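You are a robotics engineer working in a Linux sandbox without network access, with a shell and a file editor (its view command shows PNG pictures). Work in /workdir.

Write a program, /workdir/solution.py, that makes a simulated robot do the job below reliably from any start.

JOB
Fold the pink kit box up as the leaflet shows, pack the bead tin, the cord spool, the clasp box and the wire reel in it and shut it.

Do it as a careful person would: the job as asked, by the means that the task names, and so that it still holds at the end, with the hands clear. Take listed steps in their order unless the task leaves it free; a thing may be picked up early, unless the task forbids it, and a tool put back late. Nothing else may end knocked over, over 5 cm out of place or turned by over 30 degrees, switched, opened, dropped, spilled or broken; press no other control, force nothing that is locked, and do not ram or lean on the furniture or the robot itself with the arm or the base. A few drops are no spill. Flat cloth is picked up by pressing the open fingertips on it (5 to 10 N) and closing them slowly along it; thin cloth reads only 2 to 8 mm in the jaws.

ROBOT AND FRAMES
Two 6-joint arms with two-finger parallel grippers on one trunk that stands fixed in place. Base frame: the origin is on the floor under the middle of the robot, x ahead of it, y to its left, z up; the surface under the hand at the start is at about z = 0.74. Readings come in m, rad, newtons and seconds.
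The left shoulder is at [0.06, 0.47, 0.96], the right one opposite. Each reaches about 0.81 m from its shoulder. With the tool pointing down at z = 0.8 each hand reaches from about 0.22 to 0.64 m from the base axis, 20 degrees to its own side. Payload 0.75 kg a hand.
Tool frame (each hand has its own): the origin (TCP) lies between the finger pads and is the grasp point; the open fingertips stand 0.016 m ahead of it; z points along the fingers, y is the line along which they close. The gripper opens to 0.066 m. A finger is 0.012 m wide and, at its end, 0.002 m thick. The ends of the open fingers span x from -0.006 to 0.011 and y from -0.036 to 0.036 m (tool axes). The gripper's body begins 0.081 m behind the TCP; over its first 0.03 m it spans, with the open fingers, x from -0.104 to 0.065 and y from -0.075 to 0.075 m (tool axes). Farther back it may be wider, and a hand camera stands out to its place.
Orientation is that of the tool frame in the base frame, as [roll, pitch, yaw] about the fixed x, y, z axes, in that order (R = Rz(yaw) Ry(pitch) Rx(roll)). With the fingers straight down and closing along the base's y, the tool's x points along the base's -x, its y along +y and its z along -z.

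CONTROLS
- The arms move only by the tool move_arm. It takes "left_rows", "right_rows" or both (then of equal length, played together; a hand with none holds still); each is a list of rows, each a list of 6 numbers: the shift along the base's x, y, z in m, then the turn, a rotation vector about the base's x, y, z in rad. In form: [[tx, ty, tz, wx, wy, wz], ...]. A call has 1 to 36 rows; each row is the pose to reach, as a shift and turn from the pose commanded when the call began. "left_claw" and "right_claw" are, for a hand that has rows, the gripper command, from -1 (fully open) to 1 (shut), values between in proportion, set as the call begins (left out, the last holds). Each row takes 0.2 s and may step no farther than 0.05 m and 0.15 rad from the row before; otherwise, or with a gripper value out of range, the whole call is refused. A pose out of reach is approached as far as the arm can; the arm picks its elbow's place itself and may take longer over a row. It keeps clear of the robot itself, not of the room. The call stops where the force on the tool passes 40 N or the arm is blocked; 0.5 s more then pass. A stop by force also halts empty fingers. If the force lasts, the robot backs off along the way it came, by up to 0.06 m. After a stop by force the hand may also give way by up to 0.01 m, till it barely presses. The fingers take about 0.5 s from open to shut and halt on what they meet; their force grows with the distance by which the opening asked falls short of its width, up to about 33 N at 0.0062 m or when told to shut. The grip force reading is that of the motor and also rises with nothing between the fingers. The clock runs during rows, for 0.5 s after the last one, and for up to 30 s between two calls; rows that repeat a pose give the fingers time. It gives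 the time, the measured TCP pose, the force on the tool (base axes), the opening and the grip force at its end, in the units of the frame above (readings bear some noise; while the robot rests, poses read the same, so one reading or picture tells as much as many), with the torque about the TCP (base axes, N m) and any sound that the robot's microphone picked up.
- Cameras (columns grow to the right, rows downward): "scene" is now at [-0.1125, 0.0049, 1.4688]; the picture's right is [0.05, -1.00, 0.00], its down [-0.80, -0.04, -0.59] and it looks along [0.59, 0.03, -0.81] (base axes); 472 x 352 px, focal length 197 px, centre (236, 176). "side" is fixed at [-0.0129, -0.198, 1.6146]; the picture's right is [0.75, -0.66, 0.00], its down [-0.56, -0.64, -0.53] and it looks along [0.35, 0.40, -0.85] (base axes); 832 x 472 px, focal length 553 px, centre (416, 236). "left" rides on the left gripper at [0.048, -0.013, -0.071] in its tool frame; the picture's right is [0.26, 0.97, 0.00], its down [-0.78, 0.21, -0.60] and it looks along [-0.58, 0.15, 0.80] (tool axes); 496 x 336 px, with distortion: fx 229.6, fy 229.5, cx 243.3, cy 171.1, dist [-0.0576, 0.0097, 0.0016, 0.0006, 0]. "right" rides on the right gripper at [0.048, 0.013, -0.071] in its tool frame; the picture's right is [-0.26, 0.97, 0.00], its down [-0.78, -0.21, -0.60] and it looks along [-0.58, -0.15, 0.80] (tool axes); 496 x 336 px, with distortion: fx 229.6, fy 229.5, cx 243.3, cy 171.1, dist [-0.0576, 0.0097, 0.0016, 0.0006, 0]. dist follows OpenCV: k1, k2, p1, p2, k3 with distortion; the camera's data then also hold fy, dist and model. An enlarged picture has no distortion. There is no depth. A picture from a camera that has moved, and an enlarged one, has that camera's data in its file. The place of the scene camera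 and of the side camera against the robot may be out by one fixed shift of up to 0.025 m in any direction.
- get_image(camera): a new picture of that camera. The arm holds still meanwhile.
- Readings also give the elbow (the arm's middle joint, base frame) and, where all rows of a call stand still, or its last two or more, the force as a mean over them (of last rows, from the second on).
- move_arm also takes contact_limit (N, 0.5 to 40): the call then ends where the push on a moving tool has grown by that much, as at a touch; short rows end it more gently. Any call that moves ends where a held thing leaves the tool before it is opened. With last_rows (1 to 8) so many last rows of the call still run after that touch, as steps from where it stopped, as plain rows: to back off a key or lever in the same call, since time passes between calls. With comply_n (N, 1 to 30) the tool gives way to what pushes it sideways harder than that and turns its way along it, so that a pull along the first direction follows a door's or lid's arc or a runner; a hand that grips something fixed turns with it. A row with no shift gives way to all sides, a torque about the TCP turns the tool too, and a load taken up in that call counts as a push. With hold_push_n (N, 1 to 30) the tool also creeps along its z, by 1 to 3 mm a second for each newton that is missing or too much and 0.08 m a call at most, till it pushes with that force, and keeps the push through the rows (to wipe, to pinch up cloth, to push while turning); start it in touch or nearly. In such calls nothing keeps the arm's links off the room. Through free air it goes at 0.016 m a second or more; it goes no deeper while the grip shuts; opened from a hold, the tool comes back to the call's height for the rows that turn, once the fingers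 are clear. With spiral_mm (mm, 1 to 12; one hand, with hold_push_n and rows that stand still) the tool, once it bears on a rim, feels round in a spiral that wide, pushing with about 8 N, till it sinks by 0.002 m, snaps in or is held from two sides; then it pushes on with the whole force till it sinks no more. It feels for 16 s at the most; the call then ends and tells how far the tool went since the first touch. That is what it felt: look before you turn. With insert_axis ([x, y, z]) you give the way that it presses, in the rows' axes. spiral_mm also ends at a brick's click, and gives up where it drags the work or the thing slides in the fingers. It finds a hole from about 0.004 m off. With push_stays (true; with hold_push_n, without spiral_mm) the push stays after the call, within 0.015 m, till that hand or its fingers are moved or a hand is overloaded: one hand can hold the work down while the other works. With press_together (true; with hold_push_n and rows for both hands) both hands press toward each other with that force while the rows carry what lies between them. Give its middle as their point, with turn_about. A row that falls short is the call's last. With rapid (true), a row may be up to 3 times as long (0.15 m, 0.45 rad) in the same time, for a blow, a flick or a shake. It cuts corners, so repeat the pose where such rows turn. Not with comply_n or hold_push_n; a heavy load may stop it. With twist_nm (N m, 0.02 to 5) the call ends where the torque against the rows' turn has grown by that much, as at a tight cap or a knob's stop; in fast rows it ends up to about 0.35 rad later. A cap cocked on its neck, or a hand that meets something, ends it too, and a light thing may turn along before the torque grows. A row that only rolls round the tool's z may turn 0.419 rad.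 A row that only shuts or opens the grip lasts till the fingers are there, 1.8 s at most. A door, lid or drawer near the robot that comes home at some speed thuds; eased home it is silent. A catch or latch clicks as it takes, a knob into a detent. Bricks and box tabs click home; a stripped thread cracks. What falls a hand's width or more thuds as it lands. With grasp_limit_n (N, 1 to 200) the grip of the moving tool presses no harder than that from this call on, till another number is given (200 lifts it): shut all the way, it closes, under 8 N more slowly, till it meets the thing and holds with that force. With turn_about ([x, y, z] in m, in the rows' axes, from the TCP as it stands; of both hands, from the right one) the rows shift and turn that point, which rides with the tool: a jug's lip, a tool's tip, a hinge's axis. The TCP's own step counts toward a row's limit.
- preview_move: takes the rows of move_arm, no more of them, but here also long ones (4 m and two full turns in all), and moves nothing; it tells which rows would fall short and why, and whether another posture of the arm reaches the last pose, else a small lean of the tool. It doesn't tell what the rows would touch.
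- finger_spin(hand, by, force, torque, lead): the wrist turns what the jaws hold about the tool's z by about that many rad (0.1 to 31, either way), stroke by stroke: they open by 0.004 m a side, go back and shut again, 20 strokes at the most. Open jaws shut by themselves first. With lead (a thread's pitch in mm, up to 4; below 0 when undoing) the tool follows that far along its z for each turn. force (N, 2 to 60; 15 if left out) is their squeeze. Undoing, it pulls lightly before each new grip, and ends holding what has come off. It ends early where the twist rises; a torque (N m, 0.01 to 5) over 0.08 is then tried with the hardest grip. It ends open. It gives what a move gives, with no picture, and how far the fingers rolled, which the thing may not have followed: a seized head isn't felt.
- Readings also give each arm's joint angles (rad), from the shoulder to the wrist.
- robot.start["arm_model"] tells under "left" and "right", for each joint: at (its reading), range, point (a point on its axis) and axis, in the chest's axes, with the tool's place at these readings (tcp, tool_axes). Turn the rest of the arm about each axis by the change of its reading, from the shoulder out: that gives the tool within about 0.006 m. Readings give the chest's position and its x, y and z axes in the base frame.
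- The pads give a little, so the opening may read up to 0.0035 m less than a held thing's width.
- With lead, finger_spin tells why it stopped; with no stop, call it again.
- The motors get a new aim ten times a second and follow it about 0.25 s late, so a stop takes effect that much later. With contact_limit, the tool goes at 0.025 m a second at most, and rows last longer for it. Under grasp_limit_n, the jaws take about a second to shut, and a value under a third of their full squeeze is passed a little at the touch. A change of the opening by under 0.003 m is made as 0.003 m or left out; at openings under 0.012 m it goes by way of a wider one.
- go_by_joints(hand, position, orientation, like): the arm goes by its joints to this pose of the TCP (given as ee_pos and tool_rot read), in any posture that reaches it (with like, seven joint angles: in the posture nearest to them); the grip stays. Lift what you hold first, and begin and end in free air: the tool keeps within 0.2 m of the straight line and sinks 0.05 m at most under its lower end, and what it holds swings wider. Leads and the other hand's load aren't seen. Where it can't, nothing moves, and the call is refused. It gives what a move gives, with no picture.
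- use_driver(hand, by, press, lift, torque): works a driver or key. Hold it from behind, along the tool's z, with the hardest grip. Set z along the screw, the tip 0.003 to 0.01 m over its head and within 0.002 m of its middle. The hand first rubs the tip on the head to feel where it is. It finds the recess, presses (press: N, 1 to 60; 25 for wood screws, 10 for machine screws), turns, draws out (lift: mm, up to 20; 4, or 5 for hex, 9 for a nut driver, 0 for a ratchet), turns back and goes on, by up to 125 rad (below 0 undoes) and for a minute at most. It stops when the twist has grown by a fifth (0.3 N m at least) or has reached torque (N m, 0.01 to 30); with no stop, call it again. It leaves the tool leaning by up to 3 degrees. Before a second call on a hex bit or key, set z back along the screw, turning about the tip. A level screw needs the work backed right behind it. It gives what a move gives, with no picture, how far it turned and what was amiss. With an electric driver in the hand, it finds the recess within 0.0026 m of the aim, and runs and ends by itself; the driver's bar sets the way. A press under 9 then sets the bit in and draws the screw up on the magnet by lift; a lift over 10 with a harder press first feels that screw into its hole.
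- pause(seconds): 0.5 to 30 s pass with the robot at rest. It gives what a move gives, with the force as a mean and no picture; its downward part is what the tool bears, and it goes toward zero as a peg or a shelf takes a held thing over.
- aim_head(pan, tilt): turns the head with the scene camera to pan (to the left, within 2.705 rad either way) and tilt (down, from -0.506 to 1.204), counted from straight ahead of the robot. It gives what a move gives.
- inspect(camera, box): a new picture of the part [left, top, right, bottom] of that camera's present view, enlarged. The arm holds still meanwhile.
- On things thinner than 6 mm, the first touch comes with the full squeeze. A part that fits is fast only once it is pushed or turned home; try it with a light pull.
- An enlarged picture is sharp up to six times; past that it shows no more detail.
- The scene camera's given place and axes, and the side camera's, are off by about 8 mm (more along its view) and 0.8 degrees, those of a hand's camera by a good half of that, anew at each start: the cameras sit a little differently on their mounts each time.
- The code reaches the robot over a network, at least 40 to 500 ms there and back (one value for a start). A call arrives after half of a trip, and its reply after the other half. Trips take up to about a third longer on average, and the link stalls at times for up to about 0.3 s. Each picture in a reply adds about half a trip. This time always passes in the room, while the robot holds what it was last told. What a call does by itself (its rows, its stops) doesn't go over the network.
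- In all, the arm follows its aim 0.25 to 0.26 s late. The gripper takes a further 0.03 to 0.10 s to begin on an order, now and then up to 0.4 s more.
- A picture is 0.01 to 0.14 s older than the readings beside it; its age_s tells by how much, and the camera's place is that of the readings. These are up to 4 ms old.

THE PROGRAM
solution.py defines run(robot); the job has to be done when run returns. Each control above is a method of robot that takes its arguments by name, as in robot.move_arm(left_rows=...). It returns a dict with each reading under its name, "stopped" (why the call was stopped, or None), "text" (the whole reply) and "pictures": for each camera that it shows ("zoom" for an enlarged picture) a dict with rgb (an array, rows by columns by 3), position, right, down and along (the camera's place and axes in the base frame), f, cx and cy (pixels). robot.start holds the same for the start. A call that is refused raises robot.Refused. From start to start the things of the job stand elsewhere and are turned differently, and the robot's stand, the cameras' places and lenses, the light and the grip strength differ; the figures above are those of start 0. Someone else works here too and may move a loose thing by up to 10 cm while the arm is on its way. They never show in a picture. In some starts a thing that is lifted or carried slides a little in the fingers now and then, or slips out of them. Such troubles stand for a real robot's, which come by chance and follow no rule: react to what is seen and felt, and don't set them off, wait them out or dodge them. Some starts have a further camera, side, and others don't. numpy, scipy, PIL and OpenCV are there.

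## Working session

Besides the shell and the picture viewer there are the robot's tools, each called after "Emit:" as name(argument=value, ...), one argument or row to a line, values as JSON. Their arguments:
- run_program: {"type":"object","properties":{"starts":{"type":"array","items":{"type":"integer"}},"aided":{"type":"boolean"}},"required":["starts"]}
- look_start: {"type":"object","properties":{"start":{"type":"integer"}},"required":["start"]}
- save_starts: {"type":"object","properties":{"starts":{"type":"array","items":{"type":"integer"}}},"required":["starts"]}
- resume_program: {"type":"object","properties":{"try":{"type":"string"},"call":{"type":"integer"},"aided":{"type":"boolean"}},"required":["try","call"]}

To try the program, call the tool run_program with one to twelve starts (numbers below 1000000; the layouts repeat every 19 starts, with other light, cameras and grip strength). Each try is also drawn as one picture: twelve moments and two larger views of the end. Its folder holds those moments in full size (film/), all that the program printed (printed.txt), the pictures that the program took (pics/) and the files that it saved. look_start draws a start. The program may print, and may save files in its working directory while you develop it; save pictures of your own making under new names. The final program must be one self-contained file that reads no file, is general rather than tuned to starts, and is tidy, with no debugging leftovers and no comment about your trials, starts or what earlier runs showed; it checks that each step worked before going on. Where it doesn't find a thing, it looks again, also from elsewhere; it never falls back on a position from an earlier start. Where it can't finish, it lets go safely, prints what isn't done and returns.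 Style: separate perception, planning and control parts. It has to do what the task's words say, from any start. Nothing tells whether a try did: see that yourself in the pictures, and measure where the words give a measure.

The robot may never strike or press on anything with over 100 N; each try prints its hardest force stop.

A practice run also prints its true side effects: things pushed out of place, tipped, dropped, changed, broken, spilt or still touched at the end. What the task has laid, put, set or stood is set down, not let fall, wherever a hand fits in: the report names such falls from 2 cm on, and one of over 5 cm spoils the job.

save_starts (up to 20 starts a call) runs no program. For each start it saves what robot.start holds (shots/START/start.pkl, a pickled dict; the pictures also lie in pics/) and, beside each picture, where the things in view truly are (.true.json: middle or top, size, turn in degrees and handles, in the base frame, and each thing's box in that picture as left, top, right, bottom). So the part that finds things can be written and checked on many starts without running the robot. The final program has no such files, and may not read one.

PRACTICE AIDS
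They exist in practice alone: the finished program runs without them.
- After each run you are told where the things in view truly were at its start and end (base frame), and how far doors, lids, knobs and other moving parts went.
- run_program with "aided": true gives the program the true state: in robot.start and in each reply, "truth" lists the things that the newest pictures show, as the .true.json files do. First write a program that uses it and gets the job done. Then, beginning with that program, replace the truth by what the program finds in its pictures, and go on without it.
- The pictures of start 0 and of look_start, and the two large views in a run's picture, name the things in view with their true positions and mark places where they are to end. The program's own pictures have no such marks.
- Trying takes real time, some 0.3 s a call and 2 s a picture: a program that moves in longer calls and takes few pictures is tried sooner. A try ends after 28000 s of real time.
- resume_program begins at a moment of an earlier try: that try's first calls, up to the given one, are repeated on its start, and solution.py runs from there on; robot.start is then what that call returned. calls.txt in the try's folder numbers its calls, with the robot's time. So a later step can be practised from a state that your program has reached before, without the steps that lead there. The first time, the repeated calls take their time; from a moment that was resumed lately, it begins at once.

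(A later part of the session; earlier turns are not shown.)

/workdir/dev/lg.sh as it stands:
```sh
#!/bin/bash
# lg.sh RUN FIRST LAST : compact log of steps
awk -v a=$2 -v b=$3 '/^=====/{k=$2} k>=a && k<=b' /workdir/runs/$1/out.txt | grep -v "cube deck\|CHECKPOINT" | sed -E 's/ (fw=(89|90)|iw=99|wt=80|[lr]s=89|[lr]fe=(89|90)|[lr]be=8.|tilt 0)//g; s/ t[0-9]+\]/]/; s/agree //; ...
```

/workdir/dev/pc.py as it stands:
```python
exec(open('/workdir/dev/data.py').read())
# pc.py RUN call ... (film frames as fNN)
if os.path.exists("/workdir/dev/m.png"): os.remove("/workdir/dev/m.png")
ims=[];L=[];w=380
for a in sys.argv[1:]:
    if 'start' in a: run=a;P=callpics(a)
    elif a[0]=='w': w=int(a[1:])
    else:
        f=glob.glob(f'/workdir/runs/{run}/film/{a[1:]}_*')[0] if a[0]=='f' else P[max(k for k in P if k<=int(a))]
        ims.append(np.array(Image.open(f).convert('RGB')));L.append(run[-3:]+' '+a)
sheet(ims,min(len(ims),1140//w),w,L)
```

```bash
cd /workdir && ls runs | tail -12 && dev/lg.sh 086_start118 17 17 | head -120
```

```text
082_start212
083_start212
084_start212
085_start212
086_start118
086_start212
086_start303
086_start304
086_start305
086_start308
086_start312
086_start315
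===== 17 pack the bead tin, the cord spool, the clasp box, the wire reel [439]
board [ 395.7 -386.6] 2 0.87 [0.413, -0.378, 0.745] -87.0 [440]
box 343 -33 0.9 0.90 err [ 0.9 -0.4] -0.4 [442] bw=42 llw=90
goods (array([ 87., -394., 10.]), 0) (array([ 5., -315., 10.]), -90) (array([ 86., -314., 10.]), 0) (array([ 6., -394., 10.]), 0) 
below clasp box [ 5. -316.] 0.82
grip right 32.8 [448]
box 343 -33 0.7 0.89 err [ 0.9 -0.2] -0.6 [451] bw=42 llw=90
box 344 -30 0.7 0.90 err [0.6 0.2] -0.2 [457] bw=42 llw=90
goods (array([ 87., -397., 10.]), 0) (array([26., 32., 3.]), 0) (array([ 85., -317., 10.]), 0) (array([ 6., -397., 10.]), 0) [459]
below cord spool [ 85. -318.] 0.86
grip right 38.9 [464]
box 344 -30 0.6 0.89 err [ 0.8 -0.2] -0.5 [467] bw=42 rlw=89
box 344 -30 0.7 0.90 err [ 0.9 -0.2] -0.4 [473] bw=42 llw=90
goods (array([ 87., -397., 10.]), 0) (array([26., 32., 3.]), 0) (array([ 29., -32., 3.]), 0) (array([ 6., -397., 10.]), 0) [475]
below wire reel [ 7. -399.] 0.98
grip right 42.8 [480]
box 366 103 -24.1 0.83 err [ 1.1 -0.5] -0.2 [483] bw=40 rlw=89
box 367 104 -24.1 0.82 err [ 2. -0.2] -0.0 [484] bw=40 rlw=89
box 367 104 -24.1 0.83 err [ 1.4 -0.2] -0.0 [485] bw=40 rlw=89
 !! uneasy right [1.09, 1.28, 0.2, 0.03, 1.61, 1.36] 5 of 6 call 486 put<pack<work<run
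box 391 148 -28.9 0.76 err [1.5 0. ] 0.5 [487] bw=39 rlw=89
box 392 148 -28.7 0.74 err [2.5 0. ] 0.7 [488] bw=39 rlw=89
box 391 148 -29.0 0.76 err [1.5 0. ] 0.4 [489] bw=39 rlw=89
 !! uneasy right [1.11, 1.29, 0.2, 0.03, 1.6, 1.57] 3 of 3 call 490 put<pack<work<run
box 391 148 -29.0 0.76 err [1.5 0. ] 0.4 [491] bw=39 rlw=89
 !! uneasy right [1.1, 1.33, 0.2, 0.03, 1.56, 1.59] 14 of 14 call 492 put<pack<work<run
 >> 492 right hand out of reach, approached as far as the arm can: row 9 (row 9: joint 2 at its end (1 is at the shoulder); short 
PRINT Trouble trying to pack the bead tin, the cord spool, the clasp box, the wire reel: a move was cut short: out of reach [492]
 !! uneasy right [1.1, 1.11, 0.55, 0.03, 1.38, 1.58] 1 of 70 call 496 let_go<work<run<_run_code
 >> 497 stopped in row 34 (right hand): the force on the tool passed its limit at 47 N (the readings are from after the stop); the
board [ 395.7 -384.6] 2 0.86 [0.414, -0.376, 0.745] -87.0 [502]
box 391 148 -29.4 0.82 err [ 1.5 -0.5] -0.2 [504] llw=90 rs=92
goods (array([ 321., -476., 10.]), 0) (array([25., 30., 3.]), -27) (array([ 28., -33., 3.]), 0) (array([ 256., -524., 10.]), 0) [5
below bead tin [ 323. -476.] 0.87
grip right 41.8 [511]
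 !! uneasy right [1.05, 1.29, 0.2, 0.03, 1.61, 1.48] 8 of 25 call 513 put<pack<work<run
box 391 148 -29.0 0.76 err [ 1.6 -0.2] 0.1 [514] bw=39 rlw=89 rs=92
 !! uneasy right [1.1, 1.33, 0.2, 0.03, 1.56, 1.6] 14 of 14 call 515 put<pack<work<run
 >> 515 right hand out of reach, approached as far as the arm can: row 11 (row 11: joint 2 at its end (1 is at the shoulder); shor
PRINT Trouble trying to pack the bead tin, the cord spool, the clasp box, the wire reel: a move was cut short: out of reach [515]
 !! uneasy right [1.1, 1.12, 0.53, 0.02, 1.39, 1.59] 1 of 71 call 519 let_go<work<run<_run_code
 >> 520 stopped in row 35 (right hand): the force on the tool passed its limit at 42 N (the readings are from after the stop); the
board [ 396.7 -383.6] 2 0.79 [0.414, -0.376, 0.745] -87.0 [525]
box 732 239 115.1 0.12 err [301.5 446. ] 116.5 [527] bw=36 rlw=89 rs=92
box 716 391 55.1 0.06 err [285.5 598. ] 56.5 [528] bw=36 rlw=89 rs=92
box 715 391 54.9 0.07 err [285.1 598. ] 56.3 [529] bw=36 rlw=89 rs=92
box 715 391 54.9 0.07 err [285.1 598. ] 56.3 [530] bw=36 rlw=89 rs=92
PRINT Trouble trying to pack the bead tin, the cord spool, the clasp box, the wire reel: the box was not found as it should be [53
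board [ 396.7 -383.6] 2 0.78 [0.414, -0.376, 0.745] -87.0 [537]
box 732 239 115.1 0.12 err [301.5 446. ] 116.5 [539] bw=36 rlw=89 rs=92
box 716 391 55.1 0.06 err [285.5 598. ] 56.5 [540] bw=36 rlw=89 rs=92
box 715 391 54.9 0.07 err [285.1 598. ] 56.3 [541] bw=36 rlw=89 rs=92
box 715 391 54.9 0.07 err [285.1 598. ] 56.3 [542] bw=36 rlw=89 rs=92
PRINT Trouble trying to pack the bead tin, the cord spool, the clasp box, the wire reel: the box was not found as it should be [54
board [ 396.7 -383.6] 2 0.78 [0.414, -0.376, 0.745] -87.0 [549]
box 732 239 115.1 0.12 err [301.5 446. ] 116.5 [551] bw=36 rlw=89 rs=92
box 716 391 55.1 0.06 err [285.5 598. ] 56.5 [552] bw=36 rlw=89 rs=92
box 715 391 54.9 0.07 err [285.1 598. ] 56.3 [553] bw=36 rlw=89 rs=92
box 715 391 54.9 0.07 err [285.1 598. ] 56.3 [554] bw=36 rlw=89 rs=92
PRINT Trouble trying to pack the bead tin, the cord spool, the clasp box, the wire reel: the box was not found as it should be [55
board [ 396.7 -383.6] 2 0.78 [0.414, -0.376, 0.745] -87.0 [561]
box 732 239 115.1 0.12 err [301.5 446. ] 116.5 [563] bw=36 rlw=89 rs=92
box 715 392 54.4 0.06 err [285.1 599.8] 55.8 [564] bw=36 rlw=89 rs=92
box 715 392 54.1 0.07 err [285.1 599.8] 55.5 [565] bw=36 rlw=89 rs=92
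box 715 392 54.1 0.07 err [285.1 599.8] 55.5 [566] bw=36 rlw=89 rs=92
PRINT Trouble trying to pack the bead tin, the cord spool, the clasp box, the wire reel: the box was not found as it should be [56
board [ 396.7 -383.6] 2 0.78 [0.414, -0.376, 0.745] -87.0 [573]
box 732 239 115.1 0.12 err [301.5 446. ] 116.5 [575] bw=36 rlw=89 rs=92
box 716 391 55.1 0.06 err [285.5 598. ] 56.5 [576] bw=36 rlw=89 rs=92
box 715 391 54.9 0.07 err [285.1 598. ] 56.3 [577] bw=36 rlw=89 rs=92
box 715 391 54.9 0.07 err [285.1 598. ] 56.3 [578] bw=36 rlw=89 rs=92
PRINT Trouble trying to pack the bead tin, the cord spool, the clasp box, the wire reel: the box was not found as it should be [57
board [ 396.7 -383.6] 2 0.78 [0.414, -0.376, 0.745] -87.0 [585]
box 732 239 115.1 0.12 err [301.5 446. ] 116.5 [587] bw=36 rlw=89 rs=92
box 716 391 55.1 0.06 err [285.5 598. ] 56.5 [588] bw=36 rlw=89 rs=92
box 715 391 54.9 0.07 err [285.1 598. ] 56.3 [589] bw=36 rlw=89 rs=92
box 715 391 54.9 0.07 err [285.1 598. ] 56.3 [590] bw=36 rlw=89 rs=92
PRINT Trouble trying to pack the bead tin, the cord spool, the clasp box, the wire reel: the box was not found as it should be [59
PRINT NOT DONE pack the bead tin, the cord spool, the clasp box, the wire reel [596]
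```

```bash
cd /workdir && cat dev/src/80_pack.py && cat dev/src/65_look.py
```

```text
# ======================================================================== the job: packing

CARRY_HEIGHT = 0.062


def pick(bench, name):
    """Takes a good with the right hand, after a last look from above it; gives its width in the jaws."""
    body, arm = bench.body, bench.body.arms["right"]
    way, width = plan_grasp(arm.model, name, bench.goods, bench.board, bench.box)
    body.hover("right", way, OPEN, CARRY_HEIGHT)
    before = bench.goods[name]
    bench.see_good_below(name)
    way = shifted(way, np.append(bench.goods[name].xy - before.xy, 0))
    body.go("right", shifted(way, 0.024 * EZ), step=0.012, gap=width + GRASP_ROOM)
    body.go("right", shifted(way, (way.tip - arm.pose.tip) * [1, 1, 0]), step=0.005)
    require(-5 * MM < body.grip("right", SHUT, 16) - width < 3 * MM, f"the {name} was missed")
    return width


def put(bench, name, width, slot):
    """Carries the held good over the wall and sets it down in a slot."""
    body, arm = bench.body, bench.body.arms["right"]
    lifted = body.raised("right", CARRY_HEIGHT)
    body.go("right", lifted, step=0.012, carrying=True)
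    for _ in range(3):
        way = Way(bench.box.at(*slot, 5), lean(bench.box))
        body.go("right", way._replace(tip=np.append(way.tip[:2], lifted.tip[2])), step=0.025, carrying=True)
        require(arm.gap > width - 7 * MM, f"the {name} slipped")
        bench.see_box()
        if np.linalg.norm(bench.box.at(*slot, 5) - way.tip) < 2 * MM:
            break
    way = shifted(way, (way.tip - arm.pose.tip) * [1, 1, 0])
    body.go("right", shifted(way, 0.012 * EZ), step=0.01, carrying=True)
    body.go("right", way, step=0.003)
    body.grip("right", width + 9 * MM)
    body.go("right", body.raised("right"), step=0.012)


def unpacked(bench):
    """Looks for the goods; gives those that do not stand in a slot of the box, the nearest to one first."""
    bench.body.park("right", at=AWAY)
    bench.see_box()
    bench.see_goods()
    nearest = {name: row.min() for name, row in slot_distances(bench.box, bench.goods).items()}
    return sorted((name for name in GOODS if nearest[name] > 0.012), key=nearest.get)


def pack(bench):
    bench.see_board()
    for _ in range(2 * len(GOODS)):
        names = unpacked(bench)
        if not names:
            return
        distances = slot_distances(bench.box, bench.goods)
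        room = np.min([row for other, row in distances.items() if other != names[0]], axis=0)
        put(bench, names[0], pick(bench, names[0]), SLOTS[np.minimum(room, 0.048).argmax()])
    raise Failed("the goods do not stay in their places")


# ======================================================================== keeping track of things


class Bench:
    """What is known of the things on the table, and how to look for them."""

    def __init__(self, body):
        self.body = body
        self.box = self.board = self.board_home = self.others = None
        self.goods = {}
        self.shots = {side: [] for side in SIDES}
        self.random = np.random.default_rng(0)

    def spot(self, x, y):
        """A point on the table that is given from the robot, as the cameras have it."""
        return np.array([x, y]) + np.mean([arm.model.error[3:5] for arm in self.body.arms.values()], axis=0)

    def box_at(self, x, y, yaw):
        """The box as it would lie at a place that is given from the robot, with its yaw in degrees."""
        return Box(*self.spot(x, y), yaw * DEG, self.box.angles)

    def expect(self, angles):
        """Takes angles in degrees as the guess for the next look."""
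        self.box = self.box.folded({name: angle * DEG for name, angle in angles.items()})

    def angle(self, *creases):
        """The sum of some creases' angles, in degrees."""
        return sum(self.box.angles[name] for name in creases) / DEG

    def blank_rim(self, box):
        flat = np.pad(OUTLINE, ((0, 0), (0, 1)))
        views = [self.body.look(box.on("floor", flat[half])) for half in (flat[:, 0] < 0.13, flat[:, 0] > 0.1)]
        return [np.vstack(rays) for rays in zip(*map(card_rim, views))]

    def see_blank(self):
        rough = find_blank(self.body.look())
        box = rough and place_blank(self.blank_rim(rough), self.body.scene, rough)
        require(box, "the flat box was not found")
        self.box = box

    def see_box(self, *creases, least=0.55, pitch=0):
        """Finds the box anew, and the angles of some creases, looking farther afield if need be.

        A box whose front is raised by pitch looks like a level one does to a camera that is swung back by as much.
        """
        box = self.box
        for margin in (0.03, 0.15, 0.03, 0.03):
            guess, view = box, self.body.look(np.vstack(box_solids(box)), margin)
            view.position, view.axes, _ = swung(Way(view.position, view.axes), box.at(FAR_END, 0, 0),
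                                                -pitch * box.axes[:, 1])
            box, agreement = fit_box(view, guess, creases)
            if margin < 0.1 and agreement > least and box.distance(guess) < 0.025:
                self.box = box
                return
        raise Failed("the box was not found as it should be")

    def check_box(self):
        """Makes sure that the box still lies where the hands are about to meet it."""
        before = self.box
        self.see_box()
        require(self.box.distance(before) < 0.008, "the box has moved")

    def see_ears(self, side):
        ears = [f"{side} {end} ear" for end in ("front", "back")]
        view = self.body.look([self.box.at(x, 70 * SIDES[side], 45) for x in (-100, 100)])
        self.box = self.box.folded({ear: ear_angle(view, self.box, ear) for ear in ears})

    def see_board(self):
        for guess in [self.board] * bool(self.board) + [None]:
            guess = guess or find_board(self.body.look(), self.box)
            board, agreement = fit_board(self.body.look(board_solid(guess), 0.04), guess, self.box)
            if agreement > 0.6 and np.linalg.norm(board.xy - guess.xy) < 0.035:
                self.board = board
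                return
        raise Failed("the goods board was not found")

    def search(self):
        """Points with pictures round them: the board and the box, the table near them, then by the hand's camera."""
        likely = [self.board.xy, self.box.origin[:2]]
        for centre in likely + [self.spot(x, y) for y in (-0.3, -0.1, -0.5, 0.1) for x in (0.3, 0.47)]:
            yield centre, self.body.look([np.append(centre, BOARD_TOP)], 0.125)
        for centre in likely:
            way = reaching(self.body.arms["right"].model, np.append(centre - [0.04, 0], TABLE + 0.14))
            if way:
                self.body.hover("right", way, OPEN)
                view = self.body.look_down("right")
                self.body.park("right", at=AWAY)
                yield centre, view

    def see_goods(self):
        self.goods = {}
        for centre, view in self.search():
            for name in GOODS:
                good = name not in self.goods and find_good(view, name, centre, 0.14, BOARD_TOP)
                if good:
                    self.goods[name] = settled(view, good, self.board, self.box)
            if len(self.goods) == len(GOODS):
                return
        raise Failed("not found: the " + ", the ".join(name for name in GOODS if name not in self.goods))

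    def see_good_below(self, name):
        view, before = self.body.look_down("right"), self.goods[name]
        good = find_good(view, name, before.xy, 0.06, before.foot)
        require(good and np.linalg.norm(good.xy - before.xy) < 0.012, f"the {name} has moved")
        self.goods[name] = good
```

```bash
cd /workdir && python3 dev/pc.py 086_start118 473 483 487 491 504 514 w520; sed -n '476,500p' runs/086_start118/calls.txt | cut -c1-170; ls runs/086_start118 | head -30
```

```text
476 856.1 s move_arm
477 856.2 s get_image
478 857.4 s move_arm
479 859.0 s move_arm
480 861.4 s move_arm
481 862.9 s move_arm
482 867.1 s move_arm
483 867.2 s inspect
484 867.4 s inspect
485 867.6 s inspect
486 869.5 s move_arm
487 869.5 s inspect
488 869.7 s inspect
489 869.9 s inspect
490 871.2 s move_arm
491 871.2 s inspect
492 873.7 s move_arm
493 874.7 s move_arm
494 875.6 s move_arm
495 876.9 s go_by_joints
496 884.9 s move_arm
497 892.5 s move_arm
498 893.4 s move_arm
499 895.0 s move_arm
500 897.3 s move_arm
calls.txt
ck_10.pkl
ck_11.pkl
ck_12.pkl
ck_13.pkl
ck_14.pkl
ck_15.pkl
ck_16.pkl
ck_17.pkl
ck_7.pkl
ck_8.pkl
ck_9.pkl
film
film.png
fit_067.pkl
fit_075.pkl
fit_124.pkl
fit_134.pkl
fit_143.pkl
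fit_148.pkl
fit_157.pkl
fit_159.pkl
fit_167.pkl
fit_169.pkl
fit_181.pkl
fit_186.pkl
fit_194.pkl
fit_195.pkl
fit_198.pkl
fit_203.pkl
```

View /workdir/dev/m.png

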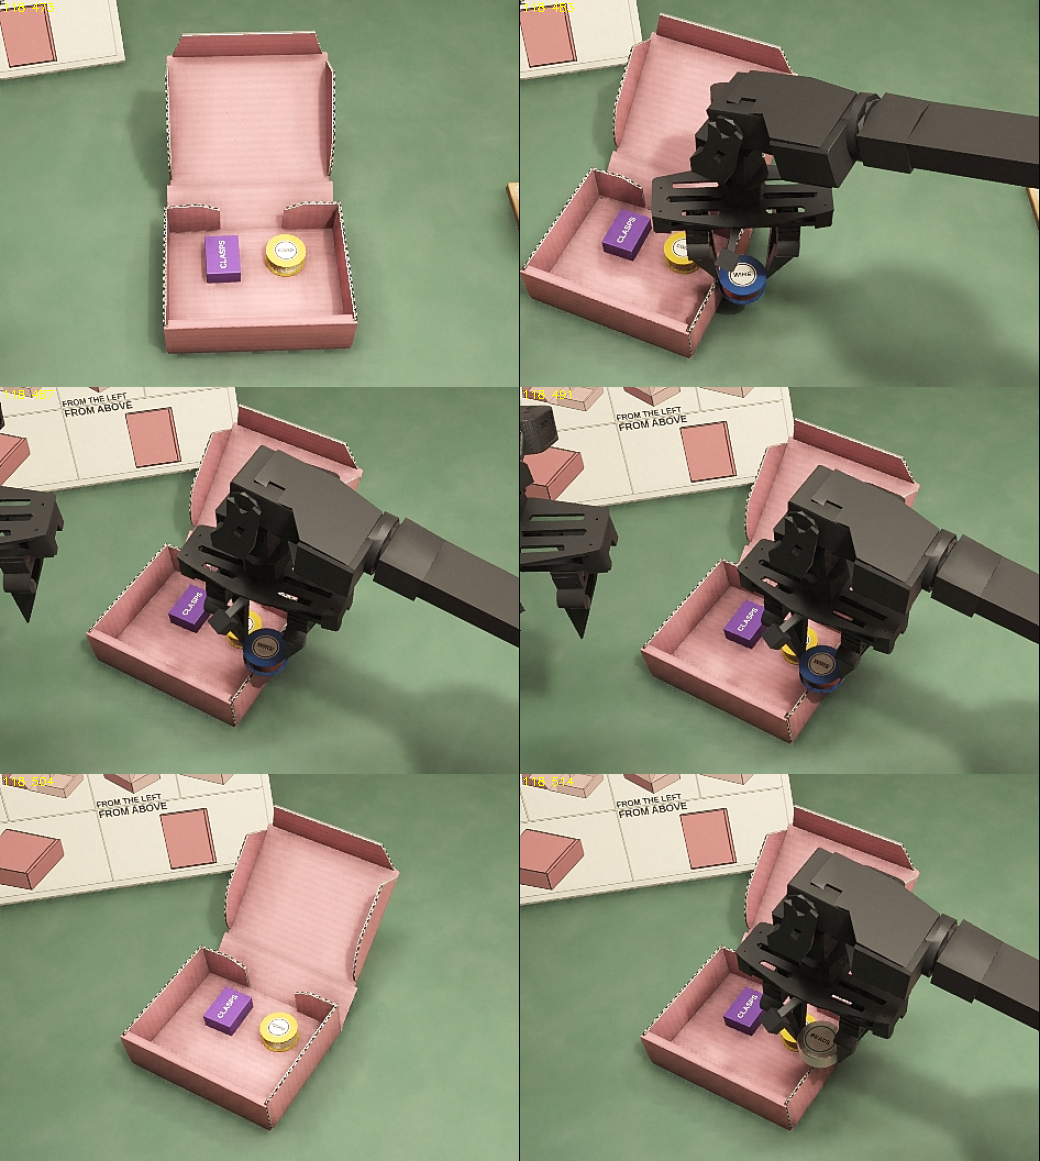

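```bash
cd /workdir && cat dev/src/60_control.py && cat dev/src/90_run.py && cat dev/x.py && ls runs/086_start118 | grep -v fit_ && grep -n "^\(4[4-9][0-9]\)\b" runs/086_start118/printed.txt | head -5
```

```text
# ======================================================================== control

MOST_ROWS = 36
PARK = {side: Way(np.array([0.28, 0.28 * sign, 0.94]), DOWN) for side, sign in SIDES.items()}
AWAY = {side: Way(np.array([0.26, 0.42 * sign, 1.0]), DOWN) for side, sign in SIDES.items()}


class Arm:
    """One arm's state, and the commands that make its soft joints follow a path of the fingertips."""

    def __init__(self, side, start):
        chest = np.array(start["chest position"]) + start["arm_model"][side]["point"][1]
        self.side, self.model = side, ArmModel(side, chest)
        self.heading = np.zeros(6)
        self.gripped_at = None
        self.take(start)
        self.commanded, self.target = (self.read[0], DOWN), self.pose

    def take(self, reply):
        self.read = (np.array(reply[self.side + "_ee_pos"]),
                     Rotation.from_euler("xyz", reply[self.side + "_tool_rot"]).as_matrix())
        self.q = self.model.read_joints(*self.read)
        self.gap = reply[self.side + "_finger_gap"]

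    @property
    def pose(self):
        return Way(*self.model.tip_pose(self.q))

    def drive(self, way):
        """A way point's joint angles, and how far beyond them to aim for its force."""
        q = self.model.solve(way.tip, way.rotation)
        return q, self.model.tip_jacobian(q).T @ way.force / STIFFNESS

    def aims(self, path):
        """Poses to command for a path, with sag, friction and the wanted push allowed for."""
        poses, before = [], sum(self.drive(self.target))
        for way in path:
            q, push = self.drive(way)
            self.heading = np.clip(self.heading + (q + push - before) / 0.002, -1, 1)
            load = self.model.load(q)
            poses.append(self.model.read_pose(q - SAG * load + push
                                              + self.heading * (PLAY + PLAY_PER_LOAD * np.abs(load))))
            before = q + push
        self.target = path[-1]
        return poses


def short_steps(starts, aims):
    """The hands' lists of poses, made equally long and filled in so that no row steps too far."""
    rows = {side: [starts[side]] for side in aims}
    for k in range(max(map(len, aims.values()))):
        steps = {}
        for side, poses in aims.items():
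            (position, rotation), (new_position, new_rotation) = rows[side][-1], poses[min(k, len(poses) - 1)]
            steps[side] = position, rotation, new_position - position, turn_vector(new_rotation @ rotation.T)
        count = 1 + int(max(max(np.linalg.norm(step[2]) / 0.048, np.linalg.norm(step[3]) / 0.145)
                            for step in steps.values()))
        for side, (position, rotation, shift, swing) in steps.items():
            rows[side] += [(position + shift * share, turn(swing * share) @ rotation)
                           for share in np.arange(1, count + 1) / count]
    return {side: poses[1:] for side, poses in rows.items()}


class Body:
    """The robot's arms, head and cameras."""

    def __init__(self, robot):
        self.robot = robot
        self.arms = {side: Arm(side, robot.start) for side in SIDES}
        self.gains = {camera: colour_gains(picture) for camera, picture in robot.start["pictures"].items()}
        self.mounts = {side: [] for side in SIDES}
        self.clicks = 0
        self.scene = None

    def take(self, reply):
        for arm in self.arms.values():
            arm.take(reply)
        self.clicks += reply["text"].lower().count("click")

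    def unwind(self, side):
        """Goes out of the way by the joints, after which the commanded pose is known exactly."""
        arm, position = self.arms[side], AWAY[side].tip
        mirror = -SIDES[side]
        like = np.insert(arm.model.read_joints(position, DOWN) * [mirror, 1, 1, mirror, 1, mirror], 2, 0)
        self.take(self.robot.go_by_joints(hand=side, position=position.tolist(), orientation=[np.pi, 0, np.pi],
                                          like=like.tolist()))
        arm.commanded, arm.target = (position, DOWN), arm.pose

    def follow(self, paths, gaps=None, carrying=False, **options):
        """Plays paths of one way point a row, together; gaps gives openings of the fingers."""
        aims = {side: self.arms[side].aims(path) for side, path in paths.items()}
        for side, gap in (gaps or {}).items():
            if gap is not None:
                self.arms[side].gripped_at = None
                options[side + "_claw"] = float(np.clip(1 - 2 * gap / OPEN, -1, 1))
        for _ in range(20):
            aims = short_steps({side: arm.commanded for side, arm in self.arms.items()}, aims)
            played = self.play({side: poses[:MOST_ROWS] for side, poses in aims.items()}, options, carrying)
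            aims = {side: poses[played:] for side, poses in aims.items()}
            if not any(aims.values()):
                return
        raise Failed("a move did not come to its end")

    def play(self, aims, options, carrying):
        """One call of move_arm; tells how many rows were played. Card that gives in the jaws may end it early."""
        rows = {}
        for side, poses in aims.items():
            position, rotation = self.arms[side].commanded
            rows[side + "_rows"] = [np.r_[p - position, turn_vector(r @ rotation.T)].tolist() for p, r in poses]
        reply = self.robot.move_arm(**rows, **options)
        self.take(reply)
        why = reply["stopped"] or ("out of reach" if "out of reach" in reply["text"] else "")
        for side, poses in aims.items():
            self.arms[side].commanded = self.arms[side].read if why else poses[-1]
        if not why:
            return MOST_ROWS
        if "left the tool" in why and not carrying:
            return int(re.search(r"row (\d+)", why + " row 1")[1]) - 1
        for side in aims:
            self.arms[side].target = self.arms[side].pose
        raise Failed(f"a move was cut short: {why}")

    def route(self, side, ways, step):
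        """Straight lines from an arm's last target through way points."""
        arm = self.arms[side]
        return [point for start, end in zip([arm.target, *ways], ways) for point in line(arm.model, start, end, step)]

    def go(self, side, *ways, step=0.035, gap=None, **options):
        self.follow({side: self.route(side, ways, step)}, {side: gap}, **options)

    def go_both(self, ways, step=0.035, gap=None):
        self.follow({side: self.route(side, points, step) for side, points in ways.items()}, dict.fromkeys(ways, gap))

    def line_up(self, side, way):
        """Brings a free hand exactly to a pose by repeating one approach; gives the pose aimed at for that."""
        arm, aim = self.arms[side], way
        outward = unit((way.tip - arm.model.shoulder) * [1, 1, 0])
        for attempt in range(3):
            if attempt:
                aim = shifted(aim, way.tip - arm.pose.tip)
            self.go(side, shifted(aim, MM * (9 * EZ - 4 * outward + 3 * np.cross(EZ, outward))))
            self.go(side, aim, step=0.003)
            if np.linalg.norm(arm.pose.tip - way.tip) < 0.7 * MM:
                break
        return aim

    def grip(self, side, gap, force=200):
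        """Moves the fingers with the arm at rest; gives the opening that they come to."""
        arm = self.arms[side]
        self.follow({side: [arm.target] * (2 if gap else 5)}, {side: gap}, grasp_limit_n=force)
        arm.gripped_at = None if gap else arm.pose
        return arm.gap

    def wait(self, seconds):
        self.take(self.robot.pause(seconds=seconds))

    def raised(self, side, height=0.075):
        target = self.arms[side].target
        return shifted(target, max(0, TABLE + height - target.tip[2]) * EZ)

    def park(self, *sides, at=PARK):
        self.go_both({side: [self.raised(side), at[side]] for side in sides or SIDES})

    def hover(self, side, way, gap, height=0.075):
        """Goes over the things on the table to above a pose."""
        above = shifted(way, max(0.015, TABLE + height - way.tip[2]) * EZ)
        if self.arms[side].target.tip[2] < TABLE + height - MM:
            self.go(side, self.raised(side, height))
        self.go(side, above, gap=gap, grasp_limit_n=200)

    def press(self, ways, force):
        """Brings hovering fingertips down on things and leans on them."""
        self.go_both({side: [shifted(way, 10 * MM * EZ)] for side, way in ways.items()}, step=0.02)
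        self.go_both({side: [way] for side, way in ways.items()}, step=0.004)
        for shares in ((0.4, 0.7, 1), (1,)):
            for side in ways:
                arm = self.arms[side]
                arm.target = arm.pose._replace(force=arm.target.force)
            self.follow({side: [self.arms[side].target._replace(force=-force * share * EZ) for share in shares]
                         for side in ways})

    def unpress(self, *sides):
        paths = {}
        for side in sides:
            arm = self.arms[side]
            paths[side] = ([arm.pose._replace(force=arm.target.force[2] * EZ / 2), arm.pose]
                           + line(arm.model, arm.pose, shifted(arm.pose, 0.025 * EZ), 0.009))
        self.follow(paths)

    def drag(self, starts, ends, force):
        """Slides a flat thing over the table under hovering fingertips."""
        self.press(starts, force)
        count = int(max(np.linalg.norm(ends[side].tip - starts[side].tip) for side in starts) / 0.008) + 1
        paths = {}
        for side, start in starts.items():
            shift, swing = ends[side].tip - start.tip, turn_vector(ends[side].rotation @ start.rotation.T)
            push = force * (0.4 * shift / max(np.linalg.norm(shift), 0.02) - EZ)
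            touch = self.arms[side].pose.tip
            paths[side] = [Way(touch + shift * share, turn(swing * share) @ start.rotation, push)
                           for share in np.arange(count + 1) / count]
        self.follow(paths)
        self.unpress(*starts)

    def let_go(self):
        """Sets down what is held where it was taken and draws both hands back, one that holds a thing down last."""
        for side, arm in sorted(self.arms.items(), key=lambda item: -item[1].target.force[2]):
            if arm.gripped_at and arm.gap > MM:
                with suppress(Failed):
                    above = shifted(arm.gripped_at, (arm.pose.tip - arm.gripped_at.tip) * EZ)
                    self.go(side, above, arm.gripped_at, step=0.008)
                with suppress(Failed):
                    self.grip(side, arm.gap + 12 * MM)
            with suppress(Failed):
                back = shifted(arm.pose, -0.04 * arm.pose.rotation[:, 2])
                self.go(side, arm.pose, back if arm.pose.tip[2] < TABLE + 0.15 else arm.pose, step=0.01)
            with suppress(Failed):
                self.park(side)
            with suppress(self.robot.Refused):
                self.unwind(side)

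    def picture(self, camera):
        return View(self.robot.get_image(camera=camera)["pictures"][camera], self.gains[camera])

    def aim_head(self, pan, tilt):
        self.take(self.robot.aim_head(pan=pan, tilt=tilt))
        self.scene = self.picture("scene")

    def look(self, points=None, margin=0.025):
        """A scene picture; if points are given, it is enlarged so that it just holds them and a margin."""
        if points is None:
            view = self.picture("scene")
        else:
            pixels, room = self.scene.project(points), margin / self.scene.pixel_size(points[0])
            size = np.array(self.scene.rgb.shape[1::-1])
            low = np.clip(np.floor(pixels.min(0) - room), 0, size - 20)
            corners = np.r_[low, np.clip(np.ceil(pixels.max(0) + room), low + 20, size)].astype(int).tolist()
            view = View(self.robot.inspect(camera="scene", box=corners)["pictures"]["zoom"], self.gains["scene"])
        view.axes, view.position = self.scene.axes, self.scene.position
        return view

    def survey(self, side):
        """A hand camera's picture, with the pose that the readings give."""
        view = self.picture(side)
        position, rotation = self.arms[side].read
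        self.mounts[side].append((rotation.T @ view.axes, (view.position - position) @ rotation))
        return view

    def mount(self, side):
        """The hand camera's given axes and place in the tool frame."""
        axes, places = zip(*self.mounts[side])
        return Rotation.from_matrix(np.array(axes)).mean().as_matrix(), np.median(places, axis=0)

    def look_down(self, side):
        """A hand camera's picture, with its true pose."""
        view, arm = self.picture(side), self.arms[side]
        view.axes, view.position = arm.model.camera_pose(arm.q, self.mount(side))
        return view


# ======================================================================== the job: its steps in order

# A step without a check of its own is done when its act comes to its end.
Step = namedtuple("Step", "what act check tries", defaults=(None, 4))


def steps(bench):
    def folding(what, act, panel, least, *arguments):
        return Step(what, partial(act, bench, *arguments), partial(stands, bench, panel, least))

    def measuring(count):
        return [Step(f"measure the {side} arm", partial(calibrate, bench, side, count)) for side in SIDES]
    return [Step("find the box and the goods board", partial(get_bearings, bench)),
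            *measuring(5),
            Step("push the goods board aside", partial(push_board_aside, bench)),
            Step("bring the flat box to the middle", partial(centre_blank, bench)),
            *measuring(8),
            *(folding(f"fold the {side} side up", fold_side, side + " side", 78, side) for side in ("right", "left")),
            *(Step(f"fold the {side} ears in", partial(fold_ears, bench, side),
                   lambda side=side: not open_ears(bench, side)) for side in SIDES),
            folding("fold the front wall up", raise_front, "front wall", 30),
            Step("roll the inner wall over and lock it", partial(roll_front, bench), partial(is_locked, bench)),
            folding("fold the lid's flap up", fold_flap, "lid flap", 33),
            *(folding(f"fold the lid's {side} wing up", fold_wing, side + " lid wing", 82, side)
              for side in ("right", "left")),
            folding("fold the back wall up", raise_back, "back wall", 28),
            Step("pack the " + ", the ".join(GOODS), partial(pack, bench), tries=8),
            Step("shut the lid", partial(shut_lid, bench), partial(is_shut, bench)),
            Step("put the goods board back", partial(return_board, bench)),
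            Step("leave the lid shut", lambda: is_shut(bench) or shut_lid(bench), partial(is_shut, bench), 2)]


def carry_out(body, step):
    """Tries a step until it has worked; after trouble the hands let go and get out of the camera's way."""
    def attempt(action):
        try:
            return True, action()
        except (Failed, body.robot.Refused) as trouble:
            print(f"Trouble trying to {step.what}: {trouble}")
            body.let_go()
            return False, None
    for _ in range(step.tries):
        ended, _ = attempt(step.act)
        if attempt(step.check)[1] if step.check else ended:
            return True
    return False


def run(robot):
    body = Body(robot)
    job = steps(Bench(body))
    for number, step in enumerate(job):
        if not carry_out(body, step):
            print("Not done: " + "; ".join(left.what for left in job[number:]))
            return
    print("The box is folded, packed and shut.")
def main(robot): work(robot)
calls.txt
ck_10.pkl
ck_11.pkl
ck_12.pkl
ck_13.pkl
ck_14.pkl
ck_15.pkl
ck_16.pkl
ck_17.pkl
ck_7.pkl
ck_8.pkl
ck_9.pkl
film
film.png
out.txt
pics
printed.txt
solution.py
```

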